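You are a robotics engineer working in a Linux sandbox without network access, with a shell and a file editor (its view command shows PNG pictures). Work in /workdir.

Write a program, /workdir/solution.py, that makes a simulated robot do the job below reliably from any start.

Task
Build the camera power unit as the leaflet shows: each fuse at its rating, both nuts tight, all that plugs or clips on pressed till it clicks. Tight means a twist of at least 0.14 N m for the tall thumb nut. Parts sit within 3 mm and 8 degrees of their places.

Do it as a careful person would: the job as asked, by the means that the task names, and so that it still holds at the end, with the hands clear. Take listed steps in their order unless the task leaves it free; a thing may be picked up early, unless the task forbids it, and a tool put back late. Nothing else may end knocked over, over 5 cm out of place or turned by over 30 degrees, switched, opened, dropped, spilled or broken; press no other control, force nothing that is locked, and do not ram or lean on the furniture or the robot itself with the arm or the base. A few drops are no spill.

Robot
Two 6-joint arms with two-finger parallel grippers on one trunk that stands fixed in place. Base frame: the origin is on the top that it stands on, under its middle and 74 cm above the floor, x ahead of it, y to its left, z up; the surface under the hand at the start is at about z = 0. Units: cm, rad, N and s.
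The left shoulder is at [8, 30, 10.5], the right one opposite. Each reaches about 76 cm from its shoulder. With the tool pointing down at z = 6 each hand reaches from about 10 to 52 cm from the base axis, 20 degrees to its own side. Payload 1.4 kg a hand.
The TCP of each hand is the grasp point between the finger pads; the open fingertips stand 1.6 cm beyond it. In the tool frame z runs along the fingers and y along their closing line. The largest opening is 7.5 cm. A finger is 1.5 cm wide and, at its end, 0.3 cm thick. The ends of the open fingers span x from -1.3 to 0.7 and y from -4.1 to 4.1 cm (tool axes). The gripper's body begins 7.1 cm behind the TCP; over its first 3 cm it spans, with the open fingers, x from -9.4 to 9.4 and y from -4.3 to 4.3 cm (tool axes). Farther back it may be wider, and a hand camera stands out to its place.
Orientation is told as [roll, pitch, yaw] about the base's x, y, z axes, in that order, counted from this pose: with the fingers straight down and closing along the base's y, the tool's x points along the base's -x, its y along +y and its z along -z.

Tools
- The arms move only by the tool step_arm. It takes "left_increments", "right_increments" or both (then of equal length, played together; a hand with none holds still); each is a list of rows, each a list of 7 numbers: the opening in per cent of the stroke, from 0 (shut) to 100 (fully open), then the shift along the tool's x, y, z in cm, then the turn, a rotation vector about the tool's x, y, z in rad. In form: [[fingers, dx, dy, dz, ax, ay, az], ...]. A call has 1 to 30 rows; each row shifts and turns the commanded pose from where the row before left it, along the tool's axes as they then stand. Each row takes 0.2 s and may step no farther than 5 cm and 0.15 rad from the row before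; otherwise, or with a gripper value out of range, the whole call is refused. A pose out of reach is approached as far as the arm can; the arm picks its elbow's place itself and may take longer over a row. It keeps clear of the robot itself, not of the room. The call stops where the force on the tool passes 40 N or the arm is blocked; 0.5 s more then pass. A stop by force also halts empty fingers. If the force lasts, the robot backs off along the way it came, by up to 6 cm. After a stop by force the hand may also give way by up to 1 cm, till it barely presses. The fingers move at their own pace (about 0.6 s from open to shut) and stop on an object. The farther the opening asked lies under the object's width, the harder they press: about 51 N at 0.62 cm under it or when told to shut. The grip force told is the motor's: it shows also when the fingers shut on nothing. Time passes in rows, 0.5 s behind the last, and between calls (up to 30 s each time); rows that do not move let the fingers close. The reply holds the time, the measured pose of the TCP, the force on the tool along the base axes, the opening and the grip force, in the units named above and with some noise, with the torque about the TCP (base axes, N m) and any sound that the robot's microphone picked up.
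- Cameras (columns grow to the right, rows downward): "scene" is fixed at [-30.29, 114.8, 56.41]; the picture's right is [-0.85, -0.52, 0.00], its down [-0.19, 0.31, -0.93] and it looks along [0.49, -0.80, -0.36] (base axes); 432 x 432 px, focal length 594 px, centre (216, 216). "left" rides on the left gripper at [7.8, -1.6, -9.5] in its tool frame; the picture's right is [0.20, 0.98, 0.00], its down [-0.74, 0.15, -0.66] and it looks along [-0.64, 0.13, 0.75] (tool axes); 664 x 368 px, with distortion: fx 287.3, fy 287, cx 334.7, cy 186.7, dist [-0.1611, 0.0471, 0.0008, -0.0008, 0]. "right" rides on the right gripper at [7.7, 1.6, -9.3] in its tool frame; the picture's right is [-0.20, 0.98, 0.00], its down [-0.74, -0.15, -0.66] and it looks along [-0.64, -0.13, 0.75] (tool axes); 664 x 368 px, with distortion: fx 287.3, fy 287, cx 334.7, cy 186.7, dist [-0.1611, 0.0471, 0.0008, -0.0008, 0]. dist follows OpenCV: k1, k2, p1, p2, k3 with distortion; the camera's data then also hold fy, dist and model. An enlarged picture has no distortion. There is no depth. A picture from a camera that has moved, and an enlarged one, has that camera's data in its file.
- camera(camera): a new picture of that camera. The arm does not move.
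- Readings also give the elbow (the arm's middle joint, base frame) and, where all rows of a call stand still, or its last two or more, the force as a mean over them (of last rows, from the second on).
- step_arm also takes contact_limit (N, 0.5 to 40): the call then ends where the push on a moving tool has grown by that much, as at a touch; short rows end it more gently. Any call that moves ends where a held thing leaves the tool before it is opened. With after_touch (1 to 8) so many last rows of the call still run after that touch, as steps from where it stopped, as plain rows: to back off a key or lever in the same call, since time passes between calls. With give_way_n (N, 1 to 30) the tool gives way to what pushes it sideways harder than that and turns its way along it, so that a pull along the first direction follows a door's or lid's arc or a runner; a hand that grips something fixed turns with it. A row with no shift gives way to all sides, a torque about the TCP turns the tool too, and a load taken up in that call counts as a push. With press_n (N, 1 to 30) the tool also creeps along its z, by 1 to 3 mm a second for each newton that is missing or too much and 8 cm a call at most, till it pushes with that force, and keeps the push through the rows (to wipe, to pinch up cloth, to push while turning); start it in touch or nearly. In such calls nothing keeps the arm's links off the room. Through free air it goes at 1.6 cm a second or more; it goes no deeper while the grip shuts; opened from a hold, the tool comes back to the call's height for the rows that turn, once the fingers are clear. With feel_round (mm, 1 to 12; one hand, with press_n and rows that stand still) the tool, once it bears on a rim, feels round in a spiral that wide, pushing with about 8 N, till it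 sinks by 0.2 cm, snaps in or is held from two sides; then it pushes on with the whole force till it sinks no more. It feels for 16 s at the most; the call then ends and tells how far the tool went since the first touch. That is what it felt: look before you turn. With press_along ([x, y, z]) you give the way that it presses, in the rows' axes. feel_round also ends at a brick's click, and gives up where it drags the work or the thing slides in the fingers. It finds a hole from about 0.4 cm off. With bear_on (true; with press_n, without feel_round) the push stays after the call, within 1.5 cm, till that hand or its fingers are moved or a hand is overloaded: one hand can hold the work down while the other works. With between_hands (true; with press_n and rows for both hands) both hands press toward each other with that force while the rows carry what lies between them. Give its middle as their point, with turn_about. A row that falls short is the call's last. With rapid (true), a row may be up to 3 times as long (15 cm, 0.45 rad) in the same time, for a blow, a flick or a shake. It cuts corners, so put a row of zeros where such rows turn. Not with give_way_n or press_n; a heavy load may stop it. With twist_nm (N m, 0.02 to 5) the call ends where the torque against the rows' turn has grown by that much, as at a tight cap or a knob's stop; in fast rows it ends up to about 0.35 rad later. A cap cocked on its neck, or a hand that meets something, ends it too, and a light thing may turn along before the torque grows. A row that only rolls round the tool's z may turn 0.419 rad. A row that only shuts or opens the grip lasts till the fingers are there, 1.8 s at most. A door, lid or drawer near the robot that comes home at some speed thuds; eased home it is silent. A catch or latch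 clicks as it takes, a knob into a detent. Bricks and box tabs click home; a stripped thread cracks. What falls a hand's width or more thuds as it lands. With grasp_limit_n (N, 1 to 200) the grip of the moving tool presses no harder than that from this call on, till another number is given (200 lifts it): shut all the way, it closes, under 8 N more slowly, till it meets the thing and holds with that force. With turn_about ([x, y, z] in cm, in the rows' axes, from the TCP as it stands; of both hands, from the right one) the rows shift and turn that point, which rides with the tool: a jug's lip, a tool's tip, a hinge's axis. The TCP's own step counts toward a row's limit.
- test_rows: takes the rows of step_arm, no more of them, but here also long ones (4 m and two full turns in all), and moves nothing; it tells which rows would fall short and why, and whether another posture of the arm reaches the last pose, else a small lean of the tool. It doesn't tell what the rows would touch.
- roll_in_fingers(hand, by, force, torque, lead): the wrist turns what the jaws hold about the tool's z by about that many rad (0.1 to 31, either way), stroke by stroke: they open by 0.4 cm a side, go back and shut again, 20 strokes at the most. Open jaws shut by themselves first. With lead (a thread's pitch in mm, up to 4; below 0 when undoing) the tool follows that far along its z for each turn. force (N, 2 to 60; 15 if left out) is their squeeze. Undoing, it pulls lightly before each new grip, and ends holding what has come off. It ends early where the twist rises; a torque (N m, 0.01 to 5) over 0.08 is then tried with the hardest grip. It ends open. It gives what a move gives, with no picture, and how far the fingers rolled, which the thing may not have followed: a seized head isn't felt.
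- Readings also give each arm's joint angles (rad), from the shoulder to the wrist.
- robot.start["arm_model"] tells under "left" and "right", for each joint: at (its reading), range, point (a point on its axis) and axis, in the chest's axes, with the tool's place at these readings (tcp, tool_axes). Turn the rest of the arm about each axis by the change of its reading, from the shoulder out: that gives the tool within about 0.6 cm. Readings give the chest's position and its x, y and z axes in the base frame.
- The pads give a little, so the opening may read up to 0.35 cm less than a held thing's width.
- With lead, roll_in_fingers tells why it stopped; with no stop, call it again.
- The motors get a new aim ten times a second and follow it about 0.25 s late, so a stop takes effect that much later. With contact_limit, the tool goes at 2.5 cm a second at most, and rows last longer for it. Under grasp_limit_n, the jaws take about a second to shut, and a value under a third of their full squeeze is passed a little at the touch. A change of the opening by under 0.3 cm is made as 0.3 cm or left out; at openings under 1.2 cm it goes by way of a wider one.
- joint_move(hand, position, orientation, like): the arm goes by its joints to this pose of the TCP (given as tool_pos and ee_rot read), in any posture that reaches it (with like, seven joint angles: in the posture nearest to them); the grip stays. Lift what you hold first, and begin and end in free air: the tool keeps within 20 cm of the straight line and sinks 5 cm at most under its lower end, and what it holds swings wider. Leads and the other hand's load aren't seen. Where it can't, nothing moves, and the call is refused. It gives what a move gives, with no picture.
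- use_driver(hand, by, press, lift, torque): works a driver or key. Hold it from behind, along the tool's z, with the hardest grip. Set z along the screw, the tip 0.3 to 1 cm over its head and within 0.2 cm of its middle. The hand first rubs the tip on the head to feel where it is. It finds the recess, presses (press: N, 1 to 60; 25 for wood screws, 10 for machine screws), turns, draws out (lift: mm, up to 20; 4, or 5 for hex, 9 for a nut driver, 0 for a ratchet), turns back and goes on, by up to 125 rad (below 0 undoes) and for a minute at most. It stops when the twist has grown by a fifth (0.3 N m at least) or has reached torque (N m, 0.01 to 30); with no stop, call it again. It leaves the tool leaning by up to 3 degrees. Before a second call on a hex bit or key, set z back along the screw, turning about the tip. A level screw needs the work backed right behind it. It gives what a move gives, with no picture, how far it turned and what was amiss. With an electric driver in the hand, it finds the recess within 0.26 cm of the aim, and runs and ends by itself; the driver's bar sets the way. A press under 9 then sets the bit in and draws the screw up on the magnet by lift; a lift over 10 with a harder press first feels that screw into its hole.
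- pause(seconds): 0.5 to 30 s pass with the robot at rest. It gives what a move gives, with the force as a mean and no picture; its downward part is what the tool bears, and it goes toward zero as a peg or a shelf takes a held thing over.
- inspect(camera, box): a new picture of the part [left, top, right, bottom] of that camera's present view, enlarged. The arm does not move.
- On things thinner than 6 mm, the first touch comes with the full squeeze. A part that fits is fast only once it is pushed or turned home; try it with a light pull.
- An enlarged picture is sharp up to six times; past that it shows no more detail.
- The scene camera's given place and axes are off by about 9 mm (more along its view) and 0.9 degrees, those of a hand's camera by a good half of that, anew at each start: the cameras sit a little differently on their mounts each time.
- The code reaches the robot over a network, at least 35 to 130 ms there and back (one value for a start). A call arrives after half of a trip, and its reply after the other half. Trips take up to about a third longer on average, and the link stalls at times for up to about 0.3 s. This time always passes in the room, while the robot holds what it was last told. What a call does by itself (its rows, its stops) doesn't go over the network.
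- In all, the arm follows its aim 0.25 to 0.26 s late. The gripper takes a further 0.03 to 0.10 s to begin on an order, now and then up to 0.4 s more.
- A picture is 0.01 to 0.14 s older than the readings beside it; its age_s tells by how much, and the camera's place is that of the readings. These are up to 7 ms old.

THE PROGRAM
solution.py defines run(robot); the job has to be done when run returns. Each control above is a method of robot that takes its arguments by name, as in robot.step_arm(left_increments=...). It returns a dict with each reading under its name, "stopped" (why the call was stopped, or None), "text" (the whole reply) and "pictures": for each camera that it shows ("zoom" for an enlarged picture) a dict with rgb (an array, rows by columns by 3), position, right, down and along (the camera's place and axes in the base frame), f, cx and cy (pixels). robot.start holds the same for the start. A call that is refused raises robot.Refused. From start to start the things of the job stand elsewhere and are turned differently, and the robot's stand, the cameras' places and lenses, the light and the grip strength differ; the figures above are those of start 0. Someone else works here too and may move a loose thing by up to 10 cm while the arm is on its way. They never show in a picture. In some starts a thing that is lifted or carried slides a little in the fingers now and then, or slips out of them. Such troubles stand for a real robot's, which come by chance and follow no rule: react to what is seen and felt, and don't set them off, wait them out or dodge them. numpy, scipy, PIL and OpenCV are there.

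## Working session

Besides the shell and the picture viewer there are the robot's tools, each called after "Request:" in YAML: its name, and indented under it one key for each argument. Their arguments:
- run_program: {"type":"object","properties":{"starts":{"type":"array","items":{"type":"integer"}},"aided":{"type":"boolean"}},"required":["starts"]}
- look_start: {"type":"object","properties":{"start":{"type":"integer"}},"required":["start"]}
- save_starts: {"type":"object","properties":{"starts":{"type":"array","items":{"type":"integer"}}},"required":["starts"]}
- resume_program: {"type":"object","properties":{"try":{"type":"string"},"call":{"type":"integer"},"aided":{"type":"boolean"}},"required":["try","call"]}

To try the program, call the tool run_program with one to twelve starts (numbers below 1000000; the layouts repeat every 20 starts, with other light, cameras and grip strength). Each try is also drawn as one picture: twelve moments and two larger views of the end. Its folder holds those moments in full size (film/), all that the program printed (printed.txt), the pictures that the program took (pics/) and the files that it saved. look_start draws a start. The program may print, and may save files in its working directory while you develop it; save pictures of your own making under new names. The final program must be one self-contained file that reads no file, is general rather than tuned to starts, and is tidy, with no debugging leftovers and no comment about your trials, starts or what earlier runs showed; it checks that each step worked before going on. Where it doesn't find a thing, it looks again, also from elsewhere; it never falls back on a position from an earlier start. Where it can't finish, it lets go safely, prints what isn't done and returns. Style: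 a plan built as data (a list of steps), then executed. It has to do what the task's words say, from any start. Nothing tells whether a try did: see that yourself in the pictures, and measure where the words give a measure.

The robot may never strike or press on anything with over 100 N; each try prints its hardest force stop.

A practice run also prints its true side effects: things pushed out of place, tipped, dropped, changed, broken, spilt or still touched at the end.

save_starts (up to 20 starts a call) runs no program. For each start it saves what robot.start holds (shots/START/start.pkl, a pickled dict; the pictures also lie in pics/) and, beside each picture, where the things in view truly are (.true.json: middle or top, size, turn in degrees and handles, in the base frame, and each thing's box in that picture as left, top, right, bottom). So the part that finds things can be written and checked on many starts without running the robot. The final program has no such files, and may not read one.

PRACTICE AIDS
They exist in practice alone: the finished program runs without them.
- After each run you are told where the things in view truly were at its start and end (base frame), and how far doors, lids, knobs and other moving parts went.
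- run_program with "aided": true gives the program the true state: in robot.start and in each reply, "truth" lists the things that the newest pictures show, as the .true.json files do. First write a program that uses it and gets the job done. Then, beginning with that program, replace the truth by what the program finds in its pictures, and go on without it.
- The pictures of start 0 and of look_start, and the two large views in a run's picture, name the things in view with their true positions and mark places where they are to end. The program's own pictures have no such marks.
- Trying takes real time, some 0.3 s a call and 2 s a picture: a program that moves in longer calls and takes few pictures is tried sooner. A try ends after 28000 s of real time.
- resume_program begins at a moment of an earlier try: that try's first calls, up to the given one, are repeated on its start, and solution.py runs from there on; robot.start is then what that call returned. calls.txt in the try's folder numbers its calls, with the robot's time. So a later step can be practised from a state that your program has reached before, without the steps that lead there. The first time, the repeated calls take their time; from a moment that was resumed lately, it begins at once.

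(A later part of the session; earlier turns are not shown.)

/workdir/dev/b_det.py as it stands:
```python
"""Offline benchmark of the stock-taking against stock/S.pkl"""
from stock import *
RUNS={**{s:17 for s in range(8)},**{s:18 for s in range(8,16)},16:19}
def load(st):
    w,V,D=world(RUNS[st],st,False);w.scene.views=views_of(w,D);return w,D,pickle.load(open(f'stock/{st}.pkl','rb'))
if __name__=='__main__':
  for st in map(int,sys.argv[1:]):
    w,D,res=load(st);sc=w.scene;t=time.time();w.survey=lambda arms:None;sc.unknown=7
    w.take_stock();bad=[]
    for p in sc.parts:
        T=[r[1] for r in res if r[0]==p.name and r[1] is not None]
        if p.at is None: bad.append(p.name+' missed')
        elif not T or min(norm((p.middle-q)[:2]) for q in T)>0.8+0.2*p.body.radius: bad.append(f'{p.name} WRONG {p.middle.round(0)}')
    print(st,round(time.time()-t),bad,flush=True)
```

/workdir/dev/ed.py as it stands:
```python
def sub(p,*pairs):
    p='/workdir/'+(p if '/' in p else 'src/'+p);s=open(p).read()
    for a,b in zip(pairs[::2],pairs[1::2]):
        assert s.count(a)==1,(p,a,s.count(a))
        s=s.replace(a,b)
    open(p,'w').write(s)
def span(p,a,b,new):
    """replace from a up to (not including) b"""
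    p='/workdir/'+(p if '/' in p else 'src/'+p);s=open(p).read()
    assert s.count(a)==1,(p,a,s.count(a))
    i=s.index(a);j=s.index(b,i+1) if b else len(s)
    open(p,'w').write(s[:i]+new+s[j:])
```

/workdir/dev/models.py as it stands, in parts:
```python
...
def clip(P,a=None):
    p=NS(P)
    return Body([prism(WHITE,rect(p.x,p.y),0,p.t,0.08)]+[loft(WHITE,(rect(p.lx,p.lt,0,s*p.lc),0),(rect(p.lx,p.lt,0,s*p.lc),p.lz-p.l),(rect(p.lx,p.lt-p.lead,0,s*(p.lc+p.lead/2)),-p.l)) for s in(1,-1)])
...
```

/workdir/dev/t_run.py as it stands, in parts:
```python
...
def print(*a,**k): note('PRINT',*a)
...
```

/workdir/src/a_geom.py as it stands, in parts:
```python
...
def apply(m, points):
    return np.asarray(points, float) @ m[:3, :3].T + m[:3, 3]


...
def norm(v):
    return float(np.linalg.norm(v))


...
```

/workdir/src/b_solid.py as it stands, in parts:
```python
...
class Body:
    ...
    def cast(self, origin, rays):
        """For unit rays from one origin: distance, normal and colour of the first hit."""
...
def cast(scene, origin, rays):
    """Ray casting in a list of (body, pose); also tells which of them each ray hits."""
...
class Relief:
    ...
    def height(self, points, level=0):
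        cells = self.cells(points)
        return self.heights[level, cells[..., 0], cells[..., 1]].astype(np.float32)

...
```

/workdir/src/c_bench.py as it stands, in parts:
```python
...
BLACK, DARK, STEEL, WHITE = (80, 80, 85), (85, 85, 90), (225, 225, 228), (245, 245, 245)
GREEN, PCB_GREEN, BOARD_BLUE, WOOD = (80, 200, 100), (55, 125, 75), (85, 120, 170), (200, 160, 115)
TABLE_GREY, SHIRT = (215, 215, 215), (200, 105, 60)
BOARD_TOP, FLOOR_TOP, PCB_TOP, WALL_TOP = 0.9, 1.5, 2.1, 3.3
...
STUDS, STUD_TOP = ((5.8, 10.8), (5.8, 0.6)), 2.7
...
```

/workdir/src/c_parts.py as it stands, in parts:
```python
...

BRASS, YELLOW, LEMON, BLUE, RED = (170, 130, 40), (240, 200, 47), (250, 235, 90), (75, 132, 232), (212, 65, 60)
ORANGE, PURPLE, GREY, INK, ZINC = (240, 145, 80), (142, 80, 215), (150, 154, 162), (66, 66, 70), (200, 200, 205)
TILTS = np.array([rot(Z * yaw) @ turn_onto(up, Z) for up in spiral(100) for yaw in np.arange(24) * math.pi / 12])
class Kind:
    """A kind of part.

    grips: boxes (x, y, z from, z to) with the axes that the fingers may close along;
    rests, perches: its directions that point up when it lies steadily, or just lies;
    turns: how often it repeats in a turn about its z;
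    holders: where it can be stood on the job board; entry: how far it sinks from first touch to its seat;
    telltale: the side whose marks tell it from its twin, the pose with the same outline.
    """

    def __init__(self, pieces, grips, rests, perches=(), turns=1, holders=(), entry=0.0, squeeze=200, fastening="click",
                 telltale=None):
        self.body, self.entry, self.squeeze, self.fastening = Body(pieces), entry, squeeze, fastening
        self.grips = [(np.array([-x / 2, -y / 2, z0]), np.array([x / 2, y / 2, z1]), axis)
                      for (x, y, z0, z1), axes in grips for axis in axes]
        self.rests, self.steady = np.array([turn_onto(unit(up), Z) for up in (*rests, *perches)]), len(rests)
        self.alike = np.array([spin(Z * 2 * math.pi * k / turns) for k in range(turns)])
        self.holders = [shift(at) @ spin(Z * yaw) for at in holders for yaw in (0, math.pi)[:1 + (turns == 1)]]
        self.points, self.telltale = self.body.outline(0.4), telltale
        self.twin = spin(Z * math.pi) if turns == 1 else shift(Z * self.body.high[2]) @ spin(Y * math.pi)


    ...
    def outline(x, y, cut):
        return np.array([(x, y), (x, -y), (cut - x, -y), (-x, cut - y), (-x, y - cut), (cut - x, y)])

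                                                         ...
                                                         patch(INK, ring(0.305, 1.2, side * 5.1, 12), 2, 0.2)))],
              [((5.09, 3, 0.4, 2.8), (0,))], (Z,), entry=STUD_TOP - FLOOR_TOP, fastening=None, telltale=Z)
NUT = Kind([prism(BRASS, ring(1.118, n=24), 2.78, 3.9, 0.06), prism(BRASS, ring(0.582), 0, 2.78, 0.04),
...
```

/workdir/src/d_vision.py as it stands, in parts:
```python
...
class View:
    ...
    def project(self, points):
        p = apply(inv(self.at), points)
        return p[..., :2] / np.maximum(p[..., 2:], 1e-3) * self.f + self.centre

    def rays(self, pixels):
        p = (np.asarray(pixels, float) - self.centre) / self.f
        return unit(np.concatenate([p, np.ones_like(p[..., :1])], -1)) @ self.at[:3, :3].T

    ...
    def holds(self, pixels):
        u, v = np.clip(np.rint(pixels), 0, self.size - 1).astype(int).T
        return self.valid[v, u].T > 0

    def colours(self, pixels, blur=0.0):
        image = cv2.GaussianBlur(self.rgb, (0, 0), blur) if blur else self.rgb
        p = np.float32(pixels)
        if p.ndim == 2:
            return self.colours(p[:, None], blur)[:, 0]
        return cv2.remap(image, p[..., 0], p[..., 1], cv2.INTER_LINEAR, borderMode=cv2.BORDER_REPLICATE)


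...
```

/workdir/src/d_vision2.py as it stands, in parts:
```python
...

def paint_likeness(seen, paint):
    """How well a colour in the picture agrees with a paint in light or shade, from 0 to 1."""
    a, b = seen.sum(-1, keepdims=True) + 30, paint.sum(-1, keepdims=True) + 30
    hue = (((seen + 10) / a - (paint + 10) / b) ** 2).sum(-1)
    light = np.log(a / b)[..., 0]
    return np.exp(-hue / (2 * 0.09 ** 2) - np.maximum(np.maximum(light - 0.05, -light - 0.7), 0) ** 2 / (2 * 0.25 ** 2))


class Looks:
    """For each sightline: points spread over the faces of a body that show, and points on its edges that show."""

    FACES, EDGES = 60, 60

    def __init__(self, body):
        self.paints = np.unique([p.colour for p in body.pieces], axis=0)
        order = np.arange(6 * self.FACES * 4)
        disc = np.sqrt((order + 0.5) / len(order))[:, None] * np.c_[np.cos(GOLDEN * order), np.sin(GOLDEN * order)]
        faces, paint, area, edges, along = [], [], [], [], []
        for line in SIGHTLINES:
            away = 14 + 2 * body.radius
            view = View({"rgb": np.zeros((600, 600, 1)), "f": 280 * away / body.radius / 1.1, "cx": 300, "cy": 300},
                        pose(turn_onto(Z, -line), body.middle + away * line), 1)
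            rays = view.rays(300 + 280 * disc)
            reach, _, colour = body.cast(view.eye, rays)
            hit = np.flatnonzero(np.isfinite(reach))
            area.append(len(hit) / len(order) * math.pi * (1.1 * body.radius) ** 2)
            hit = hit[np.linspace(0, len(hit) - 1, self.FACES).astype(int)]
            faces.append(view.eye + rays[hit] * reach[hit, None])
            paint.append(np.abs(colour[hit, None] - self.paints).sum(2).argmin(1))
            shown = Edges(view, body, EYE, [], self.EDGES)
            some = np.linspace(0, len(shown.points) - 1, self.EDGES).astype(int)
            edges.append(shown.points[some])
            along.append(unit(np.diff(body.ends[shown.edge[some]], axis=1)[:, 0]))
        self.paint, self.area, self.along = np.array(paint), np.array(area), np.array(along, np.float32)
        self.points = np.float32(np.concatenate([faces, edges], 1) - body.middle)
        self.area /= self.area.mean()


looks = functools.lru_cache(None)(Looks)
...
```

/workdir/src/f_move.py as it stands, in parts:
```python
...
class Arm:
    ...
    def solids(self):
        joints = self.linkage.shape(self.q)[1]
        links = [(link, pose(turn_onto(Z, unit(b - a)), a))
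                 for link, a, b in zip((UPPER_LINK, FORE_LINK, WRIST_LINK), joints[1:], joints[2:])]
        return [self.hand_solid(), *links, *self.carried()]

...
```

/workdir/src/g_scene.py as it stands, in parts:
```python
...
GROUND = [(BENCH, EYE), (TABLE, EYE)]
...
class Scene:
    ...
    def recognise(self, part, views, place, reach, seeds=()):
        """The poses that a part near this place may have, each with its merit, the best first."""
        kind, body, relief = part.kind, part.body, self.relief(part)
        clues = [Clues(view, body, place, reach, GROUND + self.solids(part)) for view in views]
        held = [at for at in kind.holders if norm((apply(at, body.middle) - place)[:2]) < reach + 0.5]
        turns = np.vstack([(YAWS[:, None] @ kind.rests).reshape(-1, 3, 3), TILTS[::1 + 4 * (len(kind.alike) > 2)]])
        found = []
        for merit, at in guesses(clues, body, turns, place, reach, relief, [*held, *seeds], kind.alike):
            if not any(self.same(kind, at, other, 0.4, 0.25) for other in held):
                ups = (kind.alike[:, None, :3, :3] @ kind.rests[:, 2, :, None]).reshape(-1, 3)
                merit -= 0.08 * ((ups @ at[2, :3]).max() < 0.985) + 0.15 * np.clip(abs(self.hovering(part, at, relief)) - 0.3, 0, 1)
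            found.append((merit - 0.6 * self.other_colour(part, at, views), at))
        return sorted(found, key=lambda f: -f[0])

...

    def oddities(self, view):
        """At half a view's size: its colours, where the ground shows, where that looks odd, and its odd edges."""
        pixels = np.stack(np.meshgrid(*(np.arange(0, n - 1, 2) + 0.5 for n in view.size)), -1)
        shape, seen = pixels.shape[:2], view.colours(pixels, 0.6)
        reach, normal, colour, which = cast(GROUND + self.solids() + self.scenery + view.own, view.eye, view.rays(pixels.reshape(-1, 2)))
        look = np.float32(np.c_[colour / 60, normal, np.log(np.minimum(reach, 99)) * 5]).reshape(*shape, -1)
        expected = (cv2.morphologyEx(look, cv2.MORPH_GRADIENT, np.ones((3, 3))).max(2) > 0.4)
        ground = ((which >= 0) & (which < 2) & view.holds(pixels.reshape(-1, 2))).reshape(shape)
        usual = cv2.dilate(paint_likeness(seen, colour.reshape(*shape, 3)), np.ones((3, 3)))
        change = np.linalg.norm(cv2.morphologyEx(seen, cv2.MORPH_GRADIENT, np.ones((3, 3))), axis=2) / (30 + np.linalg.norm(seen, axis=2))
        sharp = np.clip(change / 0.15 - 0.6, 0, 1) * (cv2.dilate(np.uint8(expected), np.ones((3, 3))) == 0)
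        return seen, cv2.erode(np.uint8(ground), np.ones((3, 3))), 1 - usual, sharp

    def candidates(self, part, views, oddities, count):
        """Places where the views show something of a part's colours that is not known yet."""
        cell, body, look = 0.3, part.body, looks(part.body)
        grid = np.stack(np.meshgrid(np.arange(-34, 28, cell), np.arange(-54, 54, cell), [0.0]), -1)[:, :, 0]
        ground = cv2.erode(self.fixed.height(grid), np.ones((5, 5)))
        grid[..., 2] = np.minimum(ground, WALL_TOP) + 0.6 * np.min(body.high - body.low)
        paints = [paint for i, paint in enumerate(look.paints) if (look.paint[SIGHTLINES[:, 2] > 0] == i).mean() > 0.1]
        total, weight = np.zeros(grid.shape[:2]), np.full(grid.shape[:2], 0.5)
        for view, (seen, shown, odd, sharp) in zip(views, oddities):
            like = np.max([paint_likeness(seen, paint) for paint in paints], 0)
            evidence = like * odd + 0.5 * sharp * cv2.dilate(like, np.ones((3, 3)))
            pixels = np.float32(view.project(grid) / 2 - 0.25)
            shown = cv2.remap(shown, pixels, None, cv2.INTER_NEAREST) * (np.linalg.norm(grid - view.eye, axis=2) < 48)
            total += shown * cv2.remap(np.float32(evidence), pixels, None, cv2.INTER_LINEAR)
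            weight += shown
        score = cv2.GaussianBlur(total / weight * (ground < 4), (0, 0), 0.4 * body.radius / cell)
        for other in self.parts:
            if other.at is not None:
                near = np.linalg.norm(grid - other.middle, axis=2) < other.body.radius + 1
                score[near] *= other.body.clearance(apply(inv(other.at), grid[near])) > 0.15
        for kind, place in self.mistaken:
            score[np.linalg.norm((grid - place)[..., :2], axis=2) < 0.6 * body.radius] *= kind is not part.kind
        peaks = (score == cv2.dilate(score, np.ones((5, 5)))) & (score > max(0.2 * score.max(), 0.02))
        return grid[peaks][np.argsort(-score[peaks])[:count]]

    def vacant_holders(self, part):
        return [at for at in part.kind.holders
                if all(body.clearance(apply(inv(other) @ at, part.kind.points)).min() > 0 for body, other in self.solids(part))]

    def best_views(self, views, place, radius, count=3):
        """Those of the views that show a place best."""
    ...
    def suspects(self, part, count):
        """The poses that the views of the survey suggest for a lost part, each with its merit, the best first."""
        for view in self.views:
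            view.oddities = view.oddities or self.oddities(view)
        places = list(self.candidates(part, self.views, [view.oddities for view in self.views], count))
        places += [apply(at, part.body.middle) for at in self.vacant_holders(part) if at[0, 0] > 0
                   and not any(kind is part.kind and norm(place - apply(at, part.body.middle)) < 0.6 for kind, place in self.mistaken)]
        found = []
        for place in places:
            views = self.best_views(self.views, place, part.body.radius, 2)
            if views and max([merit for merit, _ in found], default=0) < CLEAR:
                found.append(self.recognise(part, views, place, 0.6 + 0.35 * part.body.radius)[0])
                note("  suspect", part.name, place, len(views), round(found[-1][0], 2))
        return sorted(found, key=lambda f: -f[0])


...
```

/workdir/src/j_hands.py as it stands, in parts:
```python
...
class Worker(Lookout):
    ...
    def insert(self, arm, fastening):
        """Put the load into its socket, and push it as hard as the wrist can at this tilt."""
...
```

View /workdir/v/a.png

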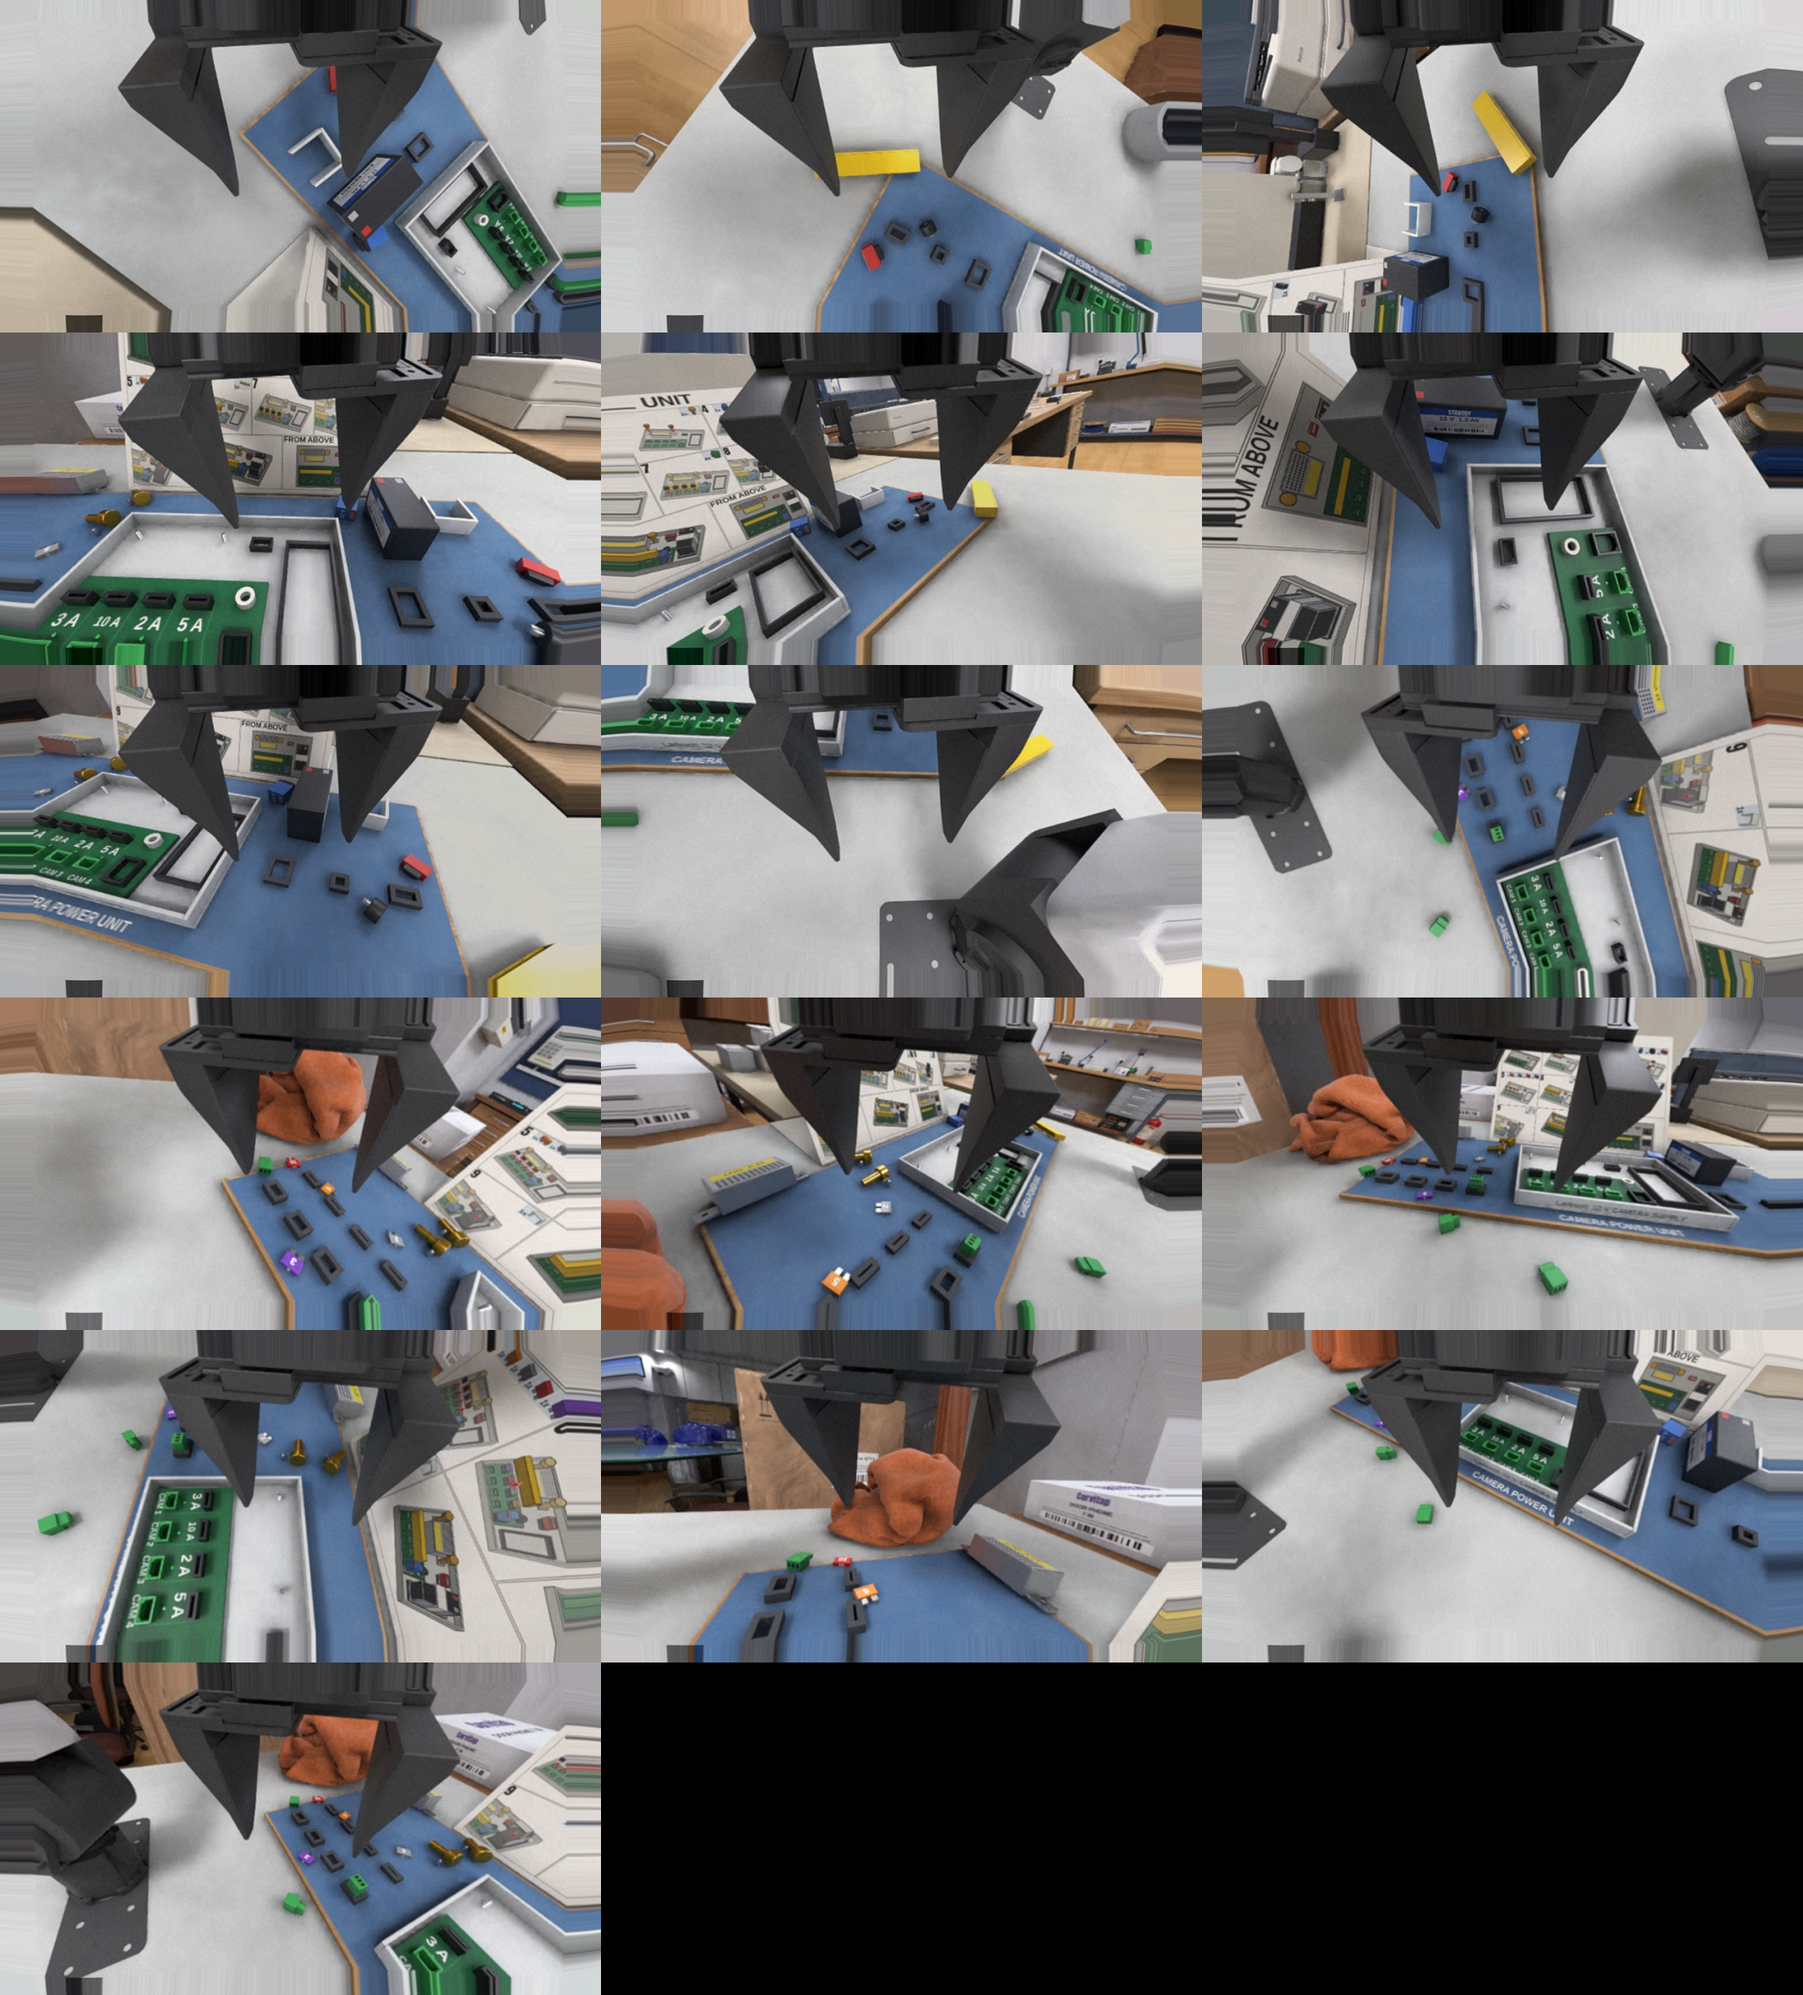

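```bash
cd /workdir/dev; cat > /tmp/a.py <<'E'
import sys;sys.path.insert(0,'/workdir/dev')
from b_det import *
from collections import defaultdict
A=defaultdict(list);R=defaultdict(list)
for st in range(17):
    w,D,res=load(st);sc=w.scene
    for p,r in zip(sc.parts,res):
        p.at=r[2]
        if r[1] is not None: R[p.name].append(r[1])
    for p,r in zip(sc.parts,res):
        if p.at is None or r[3]<0.5 and '10 A' not in p.name: continue
        for v in sc.best_views(sc.views,p.middle,p.body.radius,3):
            o=v.project(apply(p.at,p.body.corners));g=np.stack(np.meshgrid(*np.linspace(o.min(0),o.max(0),40).T),-1).reshape(-1,2)
            _,n,c,wh=cast([(p.body,p.at),*GROUND,*sc.solids(p),*v.own],v.eye,v.rays(g))
            seen=v.colours(g)
            for col in np.unique(c[wh==0],axis=0):
                for tag,m in (('top',n[:,2]>0.7),('side',n[:,2]<=0.7)):
                    m=m&(wh==0)&(c==col).all(1)&v.holds(g)
                    m=cv2.erode(np.uint8(m).reshape(40,40),np.ones((3,3))).ravel()>0
                    if m.sum()>8: A[p.name,tuple(map(int,col)),tag].append(np.median(seen[m],0))
for k in sorted(A):
    a=np.array(A[k]);ch=(a+10)/(a.sum(1,keepdims=True)+30)
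    if len(a)>3: print(k,len(a),np.median(a,0).round(),'sum',np.percentile(a.sum(1),[10,90]).round(),'sd',ch.std(0).round(2),'like',np.percentile(paint_likeness(a,np.array(k[1],float)),[10,50]).round(2))
for k in R: print(k,np.min(R[k],0).round(),np.max(R[k],0).round())
E
python3 /tmp/a.py; sed -n 1,75p ../src/d_vision.py
```

```text
('10 A fuse', (212, 65, 60), 'side') 44 [116.  47.  51.] sum [141. 312.] sd [0.05 0.03 0.03] like [0.15 0.45]
('10 A fuse', (212, 65, 60), 'top') 50 [215.  89.  88.] sum [321. 485.] sd [0.06 0.03 0.03] like [0.03 0.46]
('10 A fuse', (225, 225, 228), 'side') 4 [119.  70.  87.] sum [250. 330.] sd [0.06 0.01 0.05] like [0.13 0.28]
('10 A fuse', (225, 225, 228), 'top') 31 [127. 108. 125.] sum [233. 718.] sd [0.07 0.03 0.05] like [0.24 0.72]
('2 A fuse', (150, 154, 162), 'side') 36 [65. 72. 84.] sum [148. 287.] sd [0.01 0.   0.01] like [0.38 0.91]
('2 A fuse', (150, 154, 162), 'top') 51 [174. 177. 186.] sum [458. 668.] sd [0. 0. 0.] like [0.5  0.94]
('2 A fuse', (225, 225, 228), 'top') 41 [200. 200. 211.] sum [339. 876.] sd [0.01 0.   0.01] like [0.73 1.  ]
('3 A fuse', (142, 80, 215), 'side') 39 [ 73.  50. 111.] sum [159. 297.] sd [0.02 0.01 0.02] like [0.59 0.86]
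('3 A fuse', (142, 80, 215), 'top') 47 [149.  95. 215.] sum [404. 506.] sd [0.   0.02 0.02] like [0.68 0.92]
('3 A fuse', (225, 225, 228), 'top') 33 [155. 153. 167.] sum [356. 794.] sd [0.01 0.01 0.01] like [0.83 0.98]
('5 A fuse', (225, 225, 228), 'top') 30 [149. 145. 152.] sum [338. 754.] sd [0.02 0.   0.02] like [0.76 0.99]
('5 A fuse', (240, 145, 80), 'side') 40 [127.  80.  38.] sum [170. 304.] sd [0.02 0.   0.02] like [0.66 0.94]
('5 A fuse', (240, 145, 80), 'top') 51 [255. 159.  78.] sum [439. 536.] sd [0.02 0.01 0.03] like [0.81 0.93]
('battery', (60, 95, 200), 'side') 6 [ 26.  51. 110.] sum [149. 239.] sd [0.04 0.01 0.05] like [0.55 0.95]
('battery', (80, 80, 85), 'side') 31 [24. 28. 38.] sum [ 74. 111.] sd [0.02 0.   0.02] like [0.45 0.65]
('battery', (80, 80, 85), 'top') 51 [71. 72. 76.] sum [179. 348.] sd [0. 0. 0.] like [0.56 1.  ]
('battery', (245, 245, 245), 'side') 35 [119. 118. 122.] sum [297. 503.] sd [0. 0. 0.] like [0.81 0.99]
('battery clip', (245, 245, 245), 'side') 46 [113. 111. 115.] sum [256. 480.] sd [0.01 0.   0.01] like [0.52 0.97]
('battery clip', (245, 245, 245), 'top') 6 [263. 260. 252.] sum [712. 845.] sd [0.01 0.   0.01] like [0.94 0.97]
('buzzer', (66, 66, 70), 'side') 48 [30. 33. 39.] sum [ 69. 170.] sd [0.03 0.   0.04] like [0.5  0.86]
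('buzzer', (66, 66, 70), 'top') 51 [69. 70. 74.] sum [131. 333.] sd [0. 0. 0.] like [0.28 0.99]
('buzzer', (150, 154, 162), 'top') 17 [142. 142. 147.] sum [361. 512.] sd [0. 0. 0.] like [0.97 0.99]
('buzzer', (200, 200, 205), 'side') 11 [93. 93. 97.] sum [191. 403.] sd [0.04 0.01 0.04] like [0.2  0.92]
('buzzer', (200, 200, 205), 'top') 15 [135. 139. 146.] sum [327. 685.] sd [0.01 0.   0.01] like [0.93 0.99]
('fuse guard', (90, 72, 15), 'side') 4 [108.  89.  21.] sum [166. 236.] sd [0.02 0.01 0.03] like [0.64 0.74]
('fuse guard', (240, 200, 47), 'side') 14 [130. 107.  29.] sum [185. 332.] sd [0.02 0.01 0.02] like [0.48 0.92]
('fuse guard', (240, 200, 47), 'top') 51 [249. 209.  51.] sum [461. 703.] sd [0.04 0.02 0.05] like [0.18 0.97]
('relay', (66, 66, 70), 'side') 17 [20. 24. 31.] sum [ 54. 108.] sd [0.02 0.01 0.02] like [0.22 0.61]
('relay', (66, 66, 70), 'top') 39 [62. 63. 67.] sum [147. 269.] sd [0.01 0.   0.01] like [0.71 1.  ]
('relay', (75, 132, 232), 'side') 40 [ 36.  62. 109.] sum [154. 257.] sd [0.02 0.   0.02] like [0.6  0.94]
('relay', (75, 132, 232), 'top') 51 [ 82. 130. 220.] sum [373. 605.] sd [0.04 0.01 0.04] like [0.12 0.98]
('relay', (240, 145, 80), 'side') 5 [81. 43. 36.] sum [134. 212.] sd [0.03 0.   0.03] like [0.16 0.45]
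('relay', (240, 145, 80), 'top') 4 [262. 154.  86.] sum [445. 568.] sd [0.02 0.01 0.01] like [0.81 0.95]
('supply module', (200, 200, 205), 'side') 47 [ 67.  81. 101.] sum [204. 304.] sd [0.03 0.   0.03] like [0.2  0.61]
('supply module', (200, 200, 205), 'top') 47 [175. 175. 181.] sum [459. 600.] sd [0. 0. 0.] like [1. 1.]
('supply module', (250, 235, 90), 'top') 44 [244. 225.  82.] sum [479. 631.] sd [0.01 0.01 0.01] like [0.96 0.99]
('tamper contact', (66, 66, 70), 'side') 19 [34. 27. 33.] sum [ 53. 132.] sd [0.04 0.01 0.04] like [0.32 0.7 ]
('tamper contact', (66, 66, 70), 'top') 46 [81. 78. 80.] sum [164. 348.] sd [0.01 0.   0.01] like [0.21 0.91]
('tamper contact', (212, 65, 60), 'side') 40 [93. 35. 36.] sum [101. 210.] sd [0.04 0.02 0.03] like [0.12 0.39]
('tamper contact', (212, 65, 60), 'top') 51 [219.  88.  86.] sum [326. 474.] sd [0.04 0.02 0.02] like [0.13 0.58]
('tamper contact', (225, 225, 228), 'side') 4 [89. 83. 89.] sum [162. 348.] sd [0.03 0.01 0.04] like [0.05 0.55]
('terminal block', (66, 66, 70), 'side') 28 [25. 46. 29.] sum [ 77. 123.] sd [0.04 0.03 0.03] like [0.09 0.34]
('terminal block', (66, 66, 70), 'top') 8 [49. 73. 58.] sum [144. 219.] sd [0.02 0.03 0.01] like [0.27 0.51]
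('terminal block', (80, 200, 100), 'side') 180 [44. 90. 57.] sum [136. 253.] sd [0.03 0.02 0.02] like [0.44 0.71]
('terminal block', (80, 200, 100), 'top') 204 [ 87. 189. 109.] sum [339. 464.] sd [0.01 0.02 0.01] like [0.52 0.89]
('thumb nut', (170, 130, 40), 'side') 98 [67. 64. 28.] sum [137. 200.] sd [0.04 0.01 0.05] like [0.06 0.52]
('thumb nut', (170, 130, 40), 'top') 102 [160. 121.  42.] sum [223. 574.] sd [0.03 0.01 0.03] like [0.16 0.94]
fuse guard [ -9. -39.   1.] [  6. -22.   2.]
battery [  6. -22.   4.] [ 13. -20.   4.]
relay [ -5. -22.   2.] [14. -3.  3.]
terminal block [-26.  -7.   1.] [15. 42.  2.]
thumb nut [2. 4. 2.] [14. 20.  3.]
supply module [ 5. 25.  2.] [17. 34.  2.]
tamper contact [-11. -42.   1.] [  7. -25.   2.]
buzzer [-11. -39.   1.] [  8. -22.   2.]
3 A fuse [-10.  20.   1.] [ 2. 30.  2.]
10 A fuse [-4. 28.  0.] [ 2. 42.  2.]
5 A fuse [-10.  25.   1.] [ 1. 32.  2.]
2 A fuse [-4. 15.  1.] [ 4. 21.  2.]
battery clip [ 11. -36.   2.] [ 16. -28.   2.]
# ======================================================================== fitting models to pictures

SEARCH = 14


class View:
    """A picture without distortion, and the pose of its camera."""

    def __init__(self, picture, at, balance=(1, 1, 1)):
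        rgb = picture["rgb"].astype(np.float32)
        self.f, self.centre = picture["f"], np.array([picture["cx"], picture["cy"]]) - 0.5
        self.size = np.array(rgb.shape[1::-1])
        self.valid = np.ones(rgb.shape[:2], np.uint8)
        if "dist" in picture:
            self.valid[:5] = 0
            lens = np.array([[self.f, 0, self.centre[0]], [0, picture["fy"], self.centre[1]], [0, 0, 1]])
            self.size, self.centre = self.size + (200, 110), self.centre + (100, 55)
            ideal = np.array([[self.f, 0, self.centre[0]], [0, self.f, self.centre[1]], [0, 0, 1]])
            maps = cv2.initUndistortRectifyMap(lens, np.array(picture["dist"], float), None, ideal,
                                               tuple(map(int, self.size)), cv2.CV_32FC1)
            rgb = cv2.remap(rgb, *maps, cv2.INTER_CUBIC, borderMode=cv2.BORDER_REPLICATE)
            self.valid = cv2.remap(self.valid, *maps, cv2.INTER_NEAREST)
        self.rgb, self.at, self.own, self.oddities = np.maximum(rgb, 0) * np.float32(balance), at, [], None
        self.valid = cv2.erode(self.valid, np.ones((7, 7), np.uint8), borderValue=0)

    @property
    def eye(self):
        return self.at[:3, 3]

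    def moved(self, by):
        self.at, self.own = by @ self.at, [(body, by @ at) for body, at in self.own]
        return self

    def project(self, points):
        p = apply(inv(self.at), points)
        return p[..., :2] / np.maximum(p[..., 2:], 1e-3) * self.f + self.centre

    def rays(self, pixels):
        p = (np.asarray(pixels, float) - self.centre) / self.f
        return unit(np.concatenate([p, np.ones_like(p[..., :1])], -1)) @ self.at[:3, :3].T

    def on_level(self, pixels, z):
        rays = self.rays(pixels)
        return self.eye + rays * ((z - self.eye[2]) / np.minimum(rays[..., 2:], -1e-3))

    def holds(self, pixels):
        u, v = np.clip(np.rint(pixels), 0, self.size - 1).astype(int).T
        return self.valid[v, u].T > 0

    def colours(self, pixels, blur=0.0):
        image = cv2.GaussianBlur(self.rgb, (0, 0), blur) if blur else self.rgb
        p = np.float32(pixels)
        if p.ndim == 2:
            return self.colours(p[:, None], blur)[:, 0]
        return cv2.remap(image, p[..., 0], p[..., 1], cv2.INTER_LINEAR, borderMode=cv2.BORDER_REPLICATE)


def shaded(colour, normal):
    return colour * (0.54 + 0.46 * np.clip(normal[:, 2:], -0.4, 1))


def likeness(seen, expected):
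    """How well a colour in the picture agrees with the model's, from 0 to 1."""
    a, b = seen.sum(-1, keepdims=True) + 45, expected.sum(-1, keepdims=True) + 45
    hue = (((seen + 15) / a - (expected + 15) / b) ** 2).sum(-1)
    return np.exp(-hue / (2 * 0.11 ** 2) - np.log(a / b)[..., 0] ** 2 / (2 * 0.6 ** 2))


class Edges:
    """Points on the edges of a body that a view should show, with the colours on their two sides."""

    def __init__(self, view, body, at, scene, count):
        eye = apply(inv(at), view.eye)
        facing = body.sides[..., :3] @ eye + body.sides[..., 3] > 0
        outline = facing[:, 0] != facing[:, 1]
```

```bash
cd /workdir/dev; python3 - <<'E'
from ed import *
span('d_vision2.py','def paint_likeness','class Looks','''def paint_likeness(seen, paint):
    """How well a colour in the picture agrees with a paint in light, shade or gloss, from 0 to 1."""
    a, b = seen.sum(-1, keepdims=True) + 30, paint.sum(-1, keepdims=True) + 30
    tint, true_tint = (seen + 10) / a - 1 / 3, (paint + 10) / b - 1 / 3
    depth = np.clip((tint * true_tint).sum(-1, keepdims=True) / ((true_tint ** 2).sum(-1, keepdims=True) + 1e-6), 0.8, 1.25)
    hue = (((tint - depth * true_tint) / (0.04 + 8 / a)) ** 2).sum(-1)
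    light = np.log(a / b)[..., 0]
    return np.exp(-hue / 2 - np.maximum(np.maximum(light - 0.15, -light - 0.8), 0) ** 2 / (2 * 0.25 ** 2))


''')
sub('c_parts.py','(75, 132, 232), (212, 65, 60)','(75, 128, 228), (215, 68, 66)','(240, 145, 80), (142, 80, 215), (150, 154, 162)','(250, 152, 75), (146, 88, 215), (168, 172, 180)',
 'telltale=None):','telltale=None, paint=None):','''        self.points, self.telltale = self.body.outline(0.4), telltale
''','''        self.points, self.telltale, self.paint = self.body.outline(0.4), telltale, np.array(paint or pieces[0].colour, float)
''','entry=STUD_TOP - FLOOR_TOP, fastening=None, telltale=Z)','entry=STUD_TOP - FLOOR_TOP, fastening=None, telltale=Z, paint=LEMON)',
 '''the pose with the same outline.
''','''the pose with the same outline;
    paint: the colour to look out for, if it is not that of its first piece.
''')
sub('c_bench.py','(80, 200, 100), (55, 125, 75), (85, 120, 170), (200, 160, 115)','(82, 192, 104), (57, 115, 77), (88, 118, 160), (185, 150, 117)')
span('g_scene.py','    def oddities','    def vacant_holders','''    def oddities(self, view):
        """At half a view's size: its rays and colours, where it should show the ground, and how odd that looks."""
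        pixels = np.stack(np.meshgrid(*(np.arange(0, n - 1, 2) + 0.5 for n in view.size)), -1)
        shape, seen, rays = pixels.shape[:2], view.colours(pixels, 0.6), view.rays(pixels.reshape(-1, 2))
        reach, normal, colour, which = cast(GROUND + self.scenery + view.own, view.eye, rays)
        ground = ((which >= 0) & (which < 2) & view.holds(pixels.reshape(-1, 2))).reshape(shape)
        look = np.float32(np.c_[colour / 60, normal, np.log(np.minimum(reach, 99)) * 5]).reshape(*shape, -1)
        plain = grown(cv2.morphologyEx(look, cv2.MORPH_GRADIENT, np.ones((3, 3))).max(2), 1) < 0.4
        change = np.linalg.norm(cv2.morphologyEx(seen, cv2.MORPH_GRADIENT, np.ones((3, 3))), axis=2) / (30 + np.linalg.norm(seen, axis=2))
        odd = np.maximum(1 - grown(paint_likeness(seen, colour.reshape(*shape, 3)), 1), np.clip(change / 0.15 - 0.6, 0, 0.7) * plain)
        return rays, seen, grown(~ground, 2) == 0, odd

    def candidates(self, part, count):
        """Places where the views agree on something of a part's paint that is not known yet."""
        cell, body = 0.3, part.body
        grid = np.stack(np.meshgrid(np.arange(-31, 23, cell), np.arange(-48, 48, cell), [0.0]), -1)[:, :, 0]
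        ground = cv2.erode(self.fixed.height(grid), np.ones((7, 7)))
        levels = [z for z in (0.4, 0.9, 1.6, 2.6, 4.6) if 0.5 * np.min(body.high - body.low) < z < np.ptp(body.corners[:, 2]) + 0.8]
        grid = np.array([grid + (np.minimum(ground, WALL_TOP) + z)[..., None] * Z for z in levels]).reshape(-1, *grid.shape[1:])
        total, weight = np.zeros(grid.shape[:2]), np.full(grid.shape[:2], 0.7)
        for view in self.views:
            rays, seen, shown, odd = view.oddities = view.oddities or self.oddities(view)
            shown = shown & (grown(cast(self.solids(), view.eye, rays)[3].reshape(shown.shape) >= 0, 1) == 0)
            pixels = np.float32(view.project(grid) / 2 - 0.25)
            shown = cv2.remap(np.uint8(shown), pixels, None, cv2.INTER_NEAREST) * (np.linalg.norm(grid - view.eye, axis=2) < 45)
            total += shown * cv2.remap(np.float32(paint_likeness(seen, part.kind.paint) * odd) ** 0.5, pixels, None, cv2.INTER_LINEAR)
            weight += shown
        scores = ((total / weight) ** 3).reshape(len(levels), *ground.shape) * (ground < 4)
        score = cv2.GaussianBlur(scores.max(0), (0, 0), 0.35 * body.radius / cell)
        grid = grid[:len(score)]
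        for kind, place in self.mistaken:
            score[np.linalg.norm((grid - place)[..., :2], axis=2) < 0.6 * body.radius] *= kind is not part.kind
        peaks = (score == grown(score, int(0.7 * body.radius / cell))) & (score > max(0.15 * score.max(), 0.003))
        return grid[peaks][np.argsort(-score[peaks])[:count]]

''')
span('g_scene.py','        for view in self.views:\n            view.oddities = view.oddities or','        found = []\n        for place in places','''        places = self.candidates(part, count)
''')
sub('d_vision2.py','class Looks:','''def grown(image, by):
    return cv2.dilate(np.float32(image), np.ones((2 * by + 1,) * 2))


class Looks:''')
E
cat > b_cand.py <<'E'
"""Rank of the true place among the candidates, the earlier parts being known"""
from b_det import *
for st in map(int,sys.argv[1:]):
    w,D,res=load(st);sc=w.scene;out=[];t=time.time()
    for p,r in zip(sc.parts,res):
        T=[x[1] for x in res if x[0]==p.name and x[1] is not None]
        if T:
            C=sc.candidates(p,8);d=[min(norm((c-q)[:2]) for q in T) for c in C];k=[i for i,x in enumerate(d) if x<0.7+0.35*p.body.radius]
            if not k or k[0]>0: out.append(f'{p.name}:{k[0] if k else "NONE"}({min(d,default=99):.1f}; {C[0][:2].round() if len(C) else ""})')
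        p.at=r[2]
    print(st,round(time.time()-t),*out,flush=True)
E
export OMP_NUM_THREADS=1; python3 b_cand.py $(seq 0 2 16) > /tmp/c0.txt 2>&1 & python3 b_cand.py $(seq 1 2 16) > /tmp/c1.txt 2>&1; wait; cat /tmp/c0.txt /tmp/c1.txt
```

```text
0 11 fuse guard:NONE(99.0; ) battery:NONE(99.0; ) relay:NONE(99.0; ) terminal block:NONE(99.0; ) terminal block:NONE(99.0; ) terminal block:NONE(99.0; ) terminal block:NONE(99.0; ) thumb nut:NONE(99.0; ) thumb nut:NONE(99.0; ) supply module:NONE(99.0; ) tamper contact:NONE(99.0; ) buzzer:NONE(99.0; ) 3 A fuse:NONE(99.0; ) 10 A fuse:NONE(99.0; ) 5 A fuse:NONE(99.0; ) 2 A fuse:NONE(99.0; )
2 13 fuse guard:NONE(99.0; ) battery:NONE(99.0; ) relay:NONE(99.0; ) terminal block:NONE(99.0; ) terminal block:NONE(99.0; ) terminal block:NONE(99.0; ) terminal block:NONE(99.0; ) thumb nut:NONE(99.0; ) thumb nut:NONE(99.0; ) supply module:NONE(99.0; ) tamper contact:NONE(99.0; ) buzzer:NONE(99.0; ) 3 A fuse:NONE(99.0; ) 10 A fuse:NONE(99.0; ) 5 A fuse:NONE(99.0; ) battery clip:NONE(99.0; ) 2 A fuse:NONE(99.0; )
4 13 fuse guard:NONE(99.0; ) battery:NONE(99.0; ) relay:NONE(99.0; ) terminal block:NONE(99.0; ) terminal block:NONE(99.0; ) terminal block:NONE(99.0; ) terminal block:NONE(99.0; ) thumb nut:NONE(99.0; ) thumb nut:NONE(99.0; ) supply module:NONE(99.0; ) tamper contact:NONE(99.0; ) buzzer:NONE(99.0; ) 3 A fuse:NONE(99.0; ) 10 A fuse:NONE(99.0; ) 5 A fuse:NONE(99.0; ) battery clip:NONE(99.0; ) 2 A fuse:NONE(99.0; )
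6 12 fuse guard:NONE(99.0; ) battery:NONE(99.0; ) relay:NONE(99.0; ) terminal block:NONE(99.0; ) terminal block:NONE(99.0; ) terminal block:NONE(99.0; ) terminal block:NONE(99.0; ) thumb nut:NONE(99.0; ) thumb nut:NONE(99.0; ) supply module:NONE(99.0; ) tamper contact:NONE(99.0; ) buzzer:NONE(99.0; ) 3 A fuse:NONE(99.0; ) 10 A fuse:NONE(99.0; ) 5 A fuse:NONE(99.0; ) battery clip:NONE(99.0; ) 2 A fuse:NONE(99.0; )
8 11 fuse guard:NONE(99.0; ) battery:NONE(99.0; ) relay:NONE(99.0; ) terminal block:NONE(99.0; ) terminal block:NONE(99.0; ) terminal block:NONE(99.0; ) terminal block:NONE(99.0; ) thumb nut:NONE(99.0; ) thumb nut:NONE(99.0; ) supply module:NONE(99.0; ) tamper contact:NONE(99.0; ) buzzer:NONE(99.0; ) 3 A fuse:NONE(99.0; ) 10 A fuse:NONE(99.0; ) 5 A fuse:NONE(99.0; ) battery clip:NONE(99.0; ) 2 A fuse:NONE(99.0; )
10 13 fuse guard:NONE(99.0; ) battery:NONE(99.0; ) relay:NONE(99.0; ) terminal block:NONE(99.0; ) terminal block:NONE(99.0; ) terminal block:NONE(99.0; ) terminal block:NONE(99.0; ) thumb nut:NONE(99.0; ) thumb nut:NONE(99.0; ) supply module:NONE(99.0; ) tamper contact:NONE(99.0; ) buzzer:NONE(99.0; ) 3 A fuse:NONE(99.0; ) 10 A fuse:NONE(99.0; ) 5 A fuse:NONE(99.0; ) battery clip:NONE(99.0; ) 2 A fuse:NONE(99.0; )
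12 12 fuse guard:NONE(99.0; ) battery:NONE(99.0; ) relay:NONE(99.0; ) terminal block:NONE(99.0; ) terminal block:NONE(99.0; ) terminal block:NONE(99.0; ) terminal block:NONE(99.0; ) thumb nut:NONE(99.0; ) thumb nut:NONE(99.0; ) supply module:NONE(99.0; ) tamper contact:NONE(99.0; ) buzzer:NONE(99.0; ) 3 A fuse:NONE(99.0; ) 10 A fuse:NONE(99.0; ) 5 A fuse:NONE(99.0; ) battery clip:NONE(99.0; ) 2 A fuse:NONE(99.0; )
14 13 fuse guard:NONE(99.0; ) battery:NONE(99.0; ) relay:NONE(99.0; ) terminal block:NONE(99.0; ) terminal block:NONE(99.0; ) terminal block:NONE(99.0; ) terminal block:NONE(99.0; ) thumb nut:NONE(99.0; ) thumb nut:NONE(99.0; ) supply module:NONE(99.0; ) tamper contact:NONE(99.0; ) buzzer:NONE(99.0; ) 3 A fuse:NONE(99.0; ) 10 A fuse:NONE(99.0; ) 5 A fuse:NONE(99.0; ) battery clip:NONE(99.0; ) 2 A fuse:NONE(99.0; )
16 12 fuse guard:NONE(99.0; ) battery:NONE(99.0; ) relay:NONE(99.0; ) terminal block:NONE(99.0; ) terminal block:NONE(99.0; ) terminal block:NONE(99.0; ) terminal block:NONE(99.0; ) thumb nut:NONE(99.0; ) thumb nut:NONE(99.0; ) supply module:NONE(99.0; ) tamper contact:NONE(99.0; ) buzzer:NONE(99.0; ) 3 A fuse:NONE(99.0; ) 10 A fuse:NONE(99.0; ) 5 A fuse:NONE(99.0; ) battery clip:NONE(99.0; ) 2 A fuse:NONE(99.0; )
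1 12 fuse guard:NONE(99.0; ) battery:NONE(99.0; ) relay:NONE(99.0; ) terminal block:NONE(99.0; ) terminal block:NONE(99.0; ) terminal block:NONE(99.0; ) terminal block:NONE(99.0; ) thumb nut:NONE(99.0; ) thumb nut:NONE(99.0; ) supply module:NONE(99.0; ) tamper contact:NONE(99.0; ) buzzer:NONE(99.0; ) 3 A fuse:NONE(99.0; ) 10 A fuse:NONE(99.0; ) 5 A fuse:NONE(99.0; ) battery clip:NONE(99.0; ) 2 A fuse:NONE(99.0; )
3 11 fuse guard:NONE(99.0; ) battery:NONE(99.0; ) relay:NONE(99.0; ) terminal block:NONE(99.0; ) terminal block:NONE(99.0; ) terminal block:NONE(99.0; ) terminal block:NONE(99.0; ) thumb nut:NONE(99.0; ) thumb nut:NONE(99.0; ) supply module:NONE(99.0; ) tamper contact:NONE(99.0; ) buzzer:NONE(99.0; ) 3 A fuse:NONE(99.0; ) 10 A fuse:NONE(99.0; ) 5 A fuse:NONE(99.0; ) battery clip:NONE(99.0; ) 2 A fuse:NONE(99.0; )
5 11 fuse guard:NONE(99.0; ) battery:NONE(99.0; ) relay:NONE(99.0; ) terminal block:NONE(99.0; ) terminal block:NONE(99.0; ) terminal block:NONE(99.0; ) terminal block:NONE(99.0; ) thumb nut:NONE(99.0; ) thumb nut:NONE(99.0; ) supply module:NONE(99.0; ) tamper contact:NONE(99.0; ) buzzer:NONE(99.0; ) 3 A fuse:NONE(99.0; ) 10 A fuse:NONE(99.0; ) 5 A fuse:NONE(99.0; ) battery clip:NONE(99.0; ) 2 A fuse:NONE(99.0; )
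7 12 fuse guard:NONE(99.0; ) battery:NONE(99.0; ) relay:NONE(99.0; ) terminal block:NONE(99.0; ) terminal block:NONE(99.0; ) terminal block:NONE(99.0; ) terminal block:NONE(99.0; ) thumb nut:NONE(99.0; ) thumb nut:NONE(99.0; ) supply module:NONE(99.0; ) tamper contact:NONE(99.0; ) buzzer:NONE(99.0; ) 3 A fuse:NONE(99.0; ) 10 A fuse:NONE(99.0; ) 5 A fuse:NONE(99.0; ) battery clip:NONE(99.0; ) 2 A fuse:NONE(99.0; )
9 13 fuse guard:NONE(99.0; ) battery:NONE(99.0; ) relay:NONE(99.0; ) terminal block:NONE(99.0; ) terminal block:NONE(99.0; ) terminal block:NONE(99.0; ) terminal block:NONE(99.0; ) thumb nut:NONE(99.0; ) thumb nut:NONE(99.0; ) supply module:NONE(99.0; ) tamper contact:NONE(99.0; ) buzzer:NONE(99.0; ) 3 A fuse:NONE(99.0; ) 10 A fuse:NONE(99.0; ) 5 A fuse:NONE(99.0; ) battery clip:NONE(99.0; ) 2 A fuse:NONE(99.0; )
11 11 fuse guard:NONE(99.0; ) battery:NONE(99.0; ) relay:NONE(99.0; ) terminal block:NONE(99.0; ) terminal block:NONE(99.0; ) terminal block:NONE(99.0; ) terminal block:NONE(99.0; ) thumb nut:NONE(99.0; ) thumb nut:NONE(99.0; ) supply module:NONE(99.0; ) tamper contact:NONE(99.0; ) buzzer:NONE(99.0; ) 3 A fuse:NONE(99.0; ) 10 A fuse:NONE(99.0; ) 5 A fuse:NONE(99.0; ) battery clip:NONE(99.0; ) 2 A fuse:NONE(99.0; )
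13 13 fuse guard:NONE(99.0; ) battery:NONE(99.0; ) relay:NONE(99.0; ) terminal block:NONE(99.0; ) terminal block:NONE(99.0; ) terminal block:NONE(99.0; ) terminal block:NONE(99.0; ) thumb nut:NONE(99.0; ) thumb nut:NONE(99.0; ) supply module:NONE(99.0; ) tamper contact:NONE(99.0; ) buzzer:NONE(99.0; ) 3 A fuse:NONE(99.0; ) 10 A fuse:NONE(99.0; ) 5 A fuse:NONE(99.0; ) battery clip:NONE(99.0; ) 2 A fuse:NONE(99.0; )
15 12 fuse guard:NONE(99.0; ) battery:NONE(99.0; ) relay:NONE(99.0; ) terminal block:NONE(99.0; ) terminal block:NONE(99.0; ) terminal block:NONE(99.0; ) terminal block:NONE(99.0; ) thumb nut:NONE(99.0; ) thumb nut:NONE(99.0; ) supply module:NONE(99.0; ) tamper contact:NONE(99.0; ) buzzer:NONE(99.0; ) 3 A fuse:NONE(99.0; ) 10 A fuse:NONE(99.0; ) 5 A fuse:NONE(99.0; ) battery clip:NONE(99.0; ) 2 A fuse:NONE(99.0; )
```

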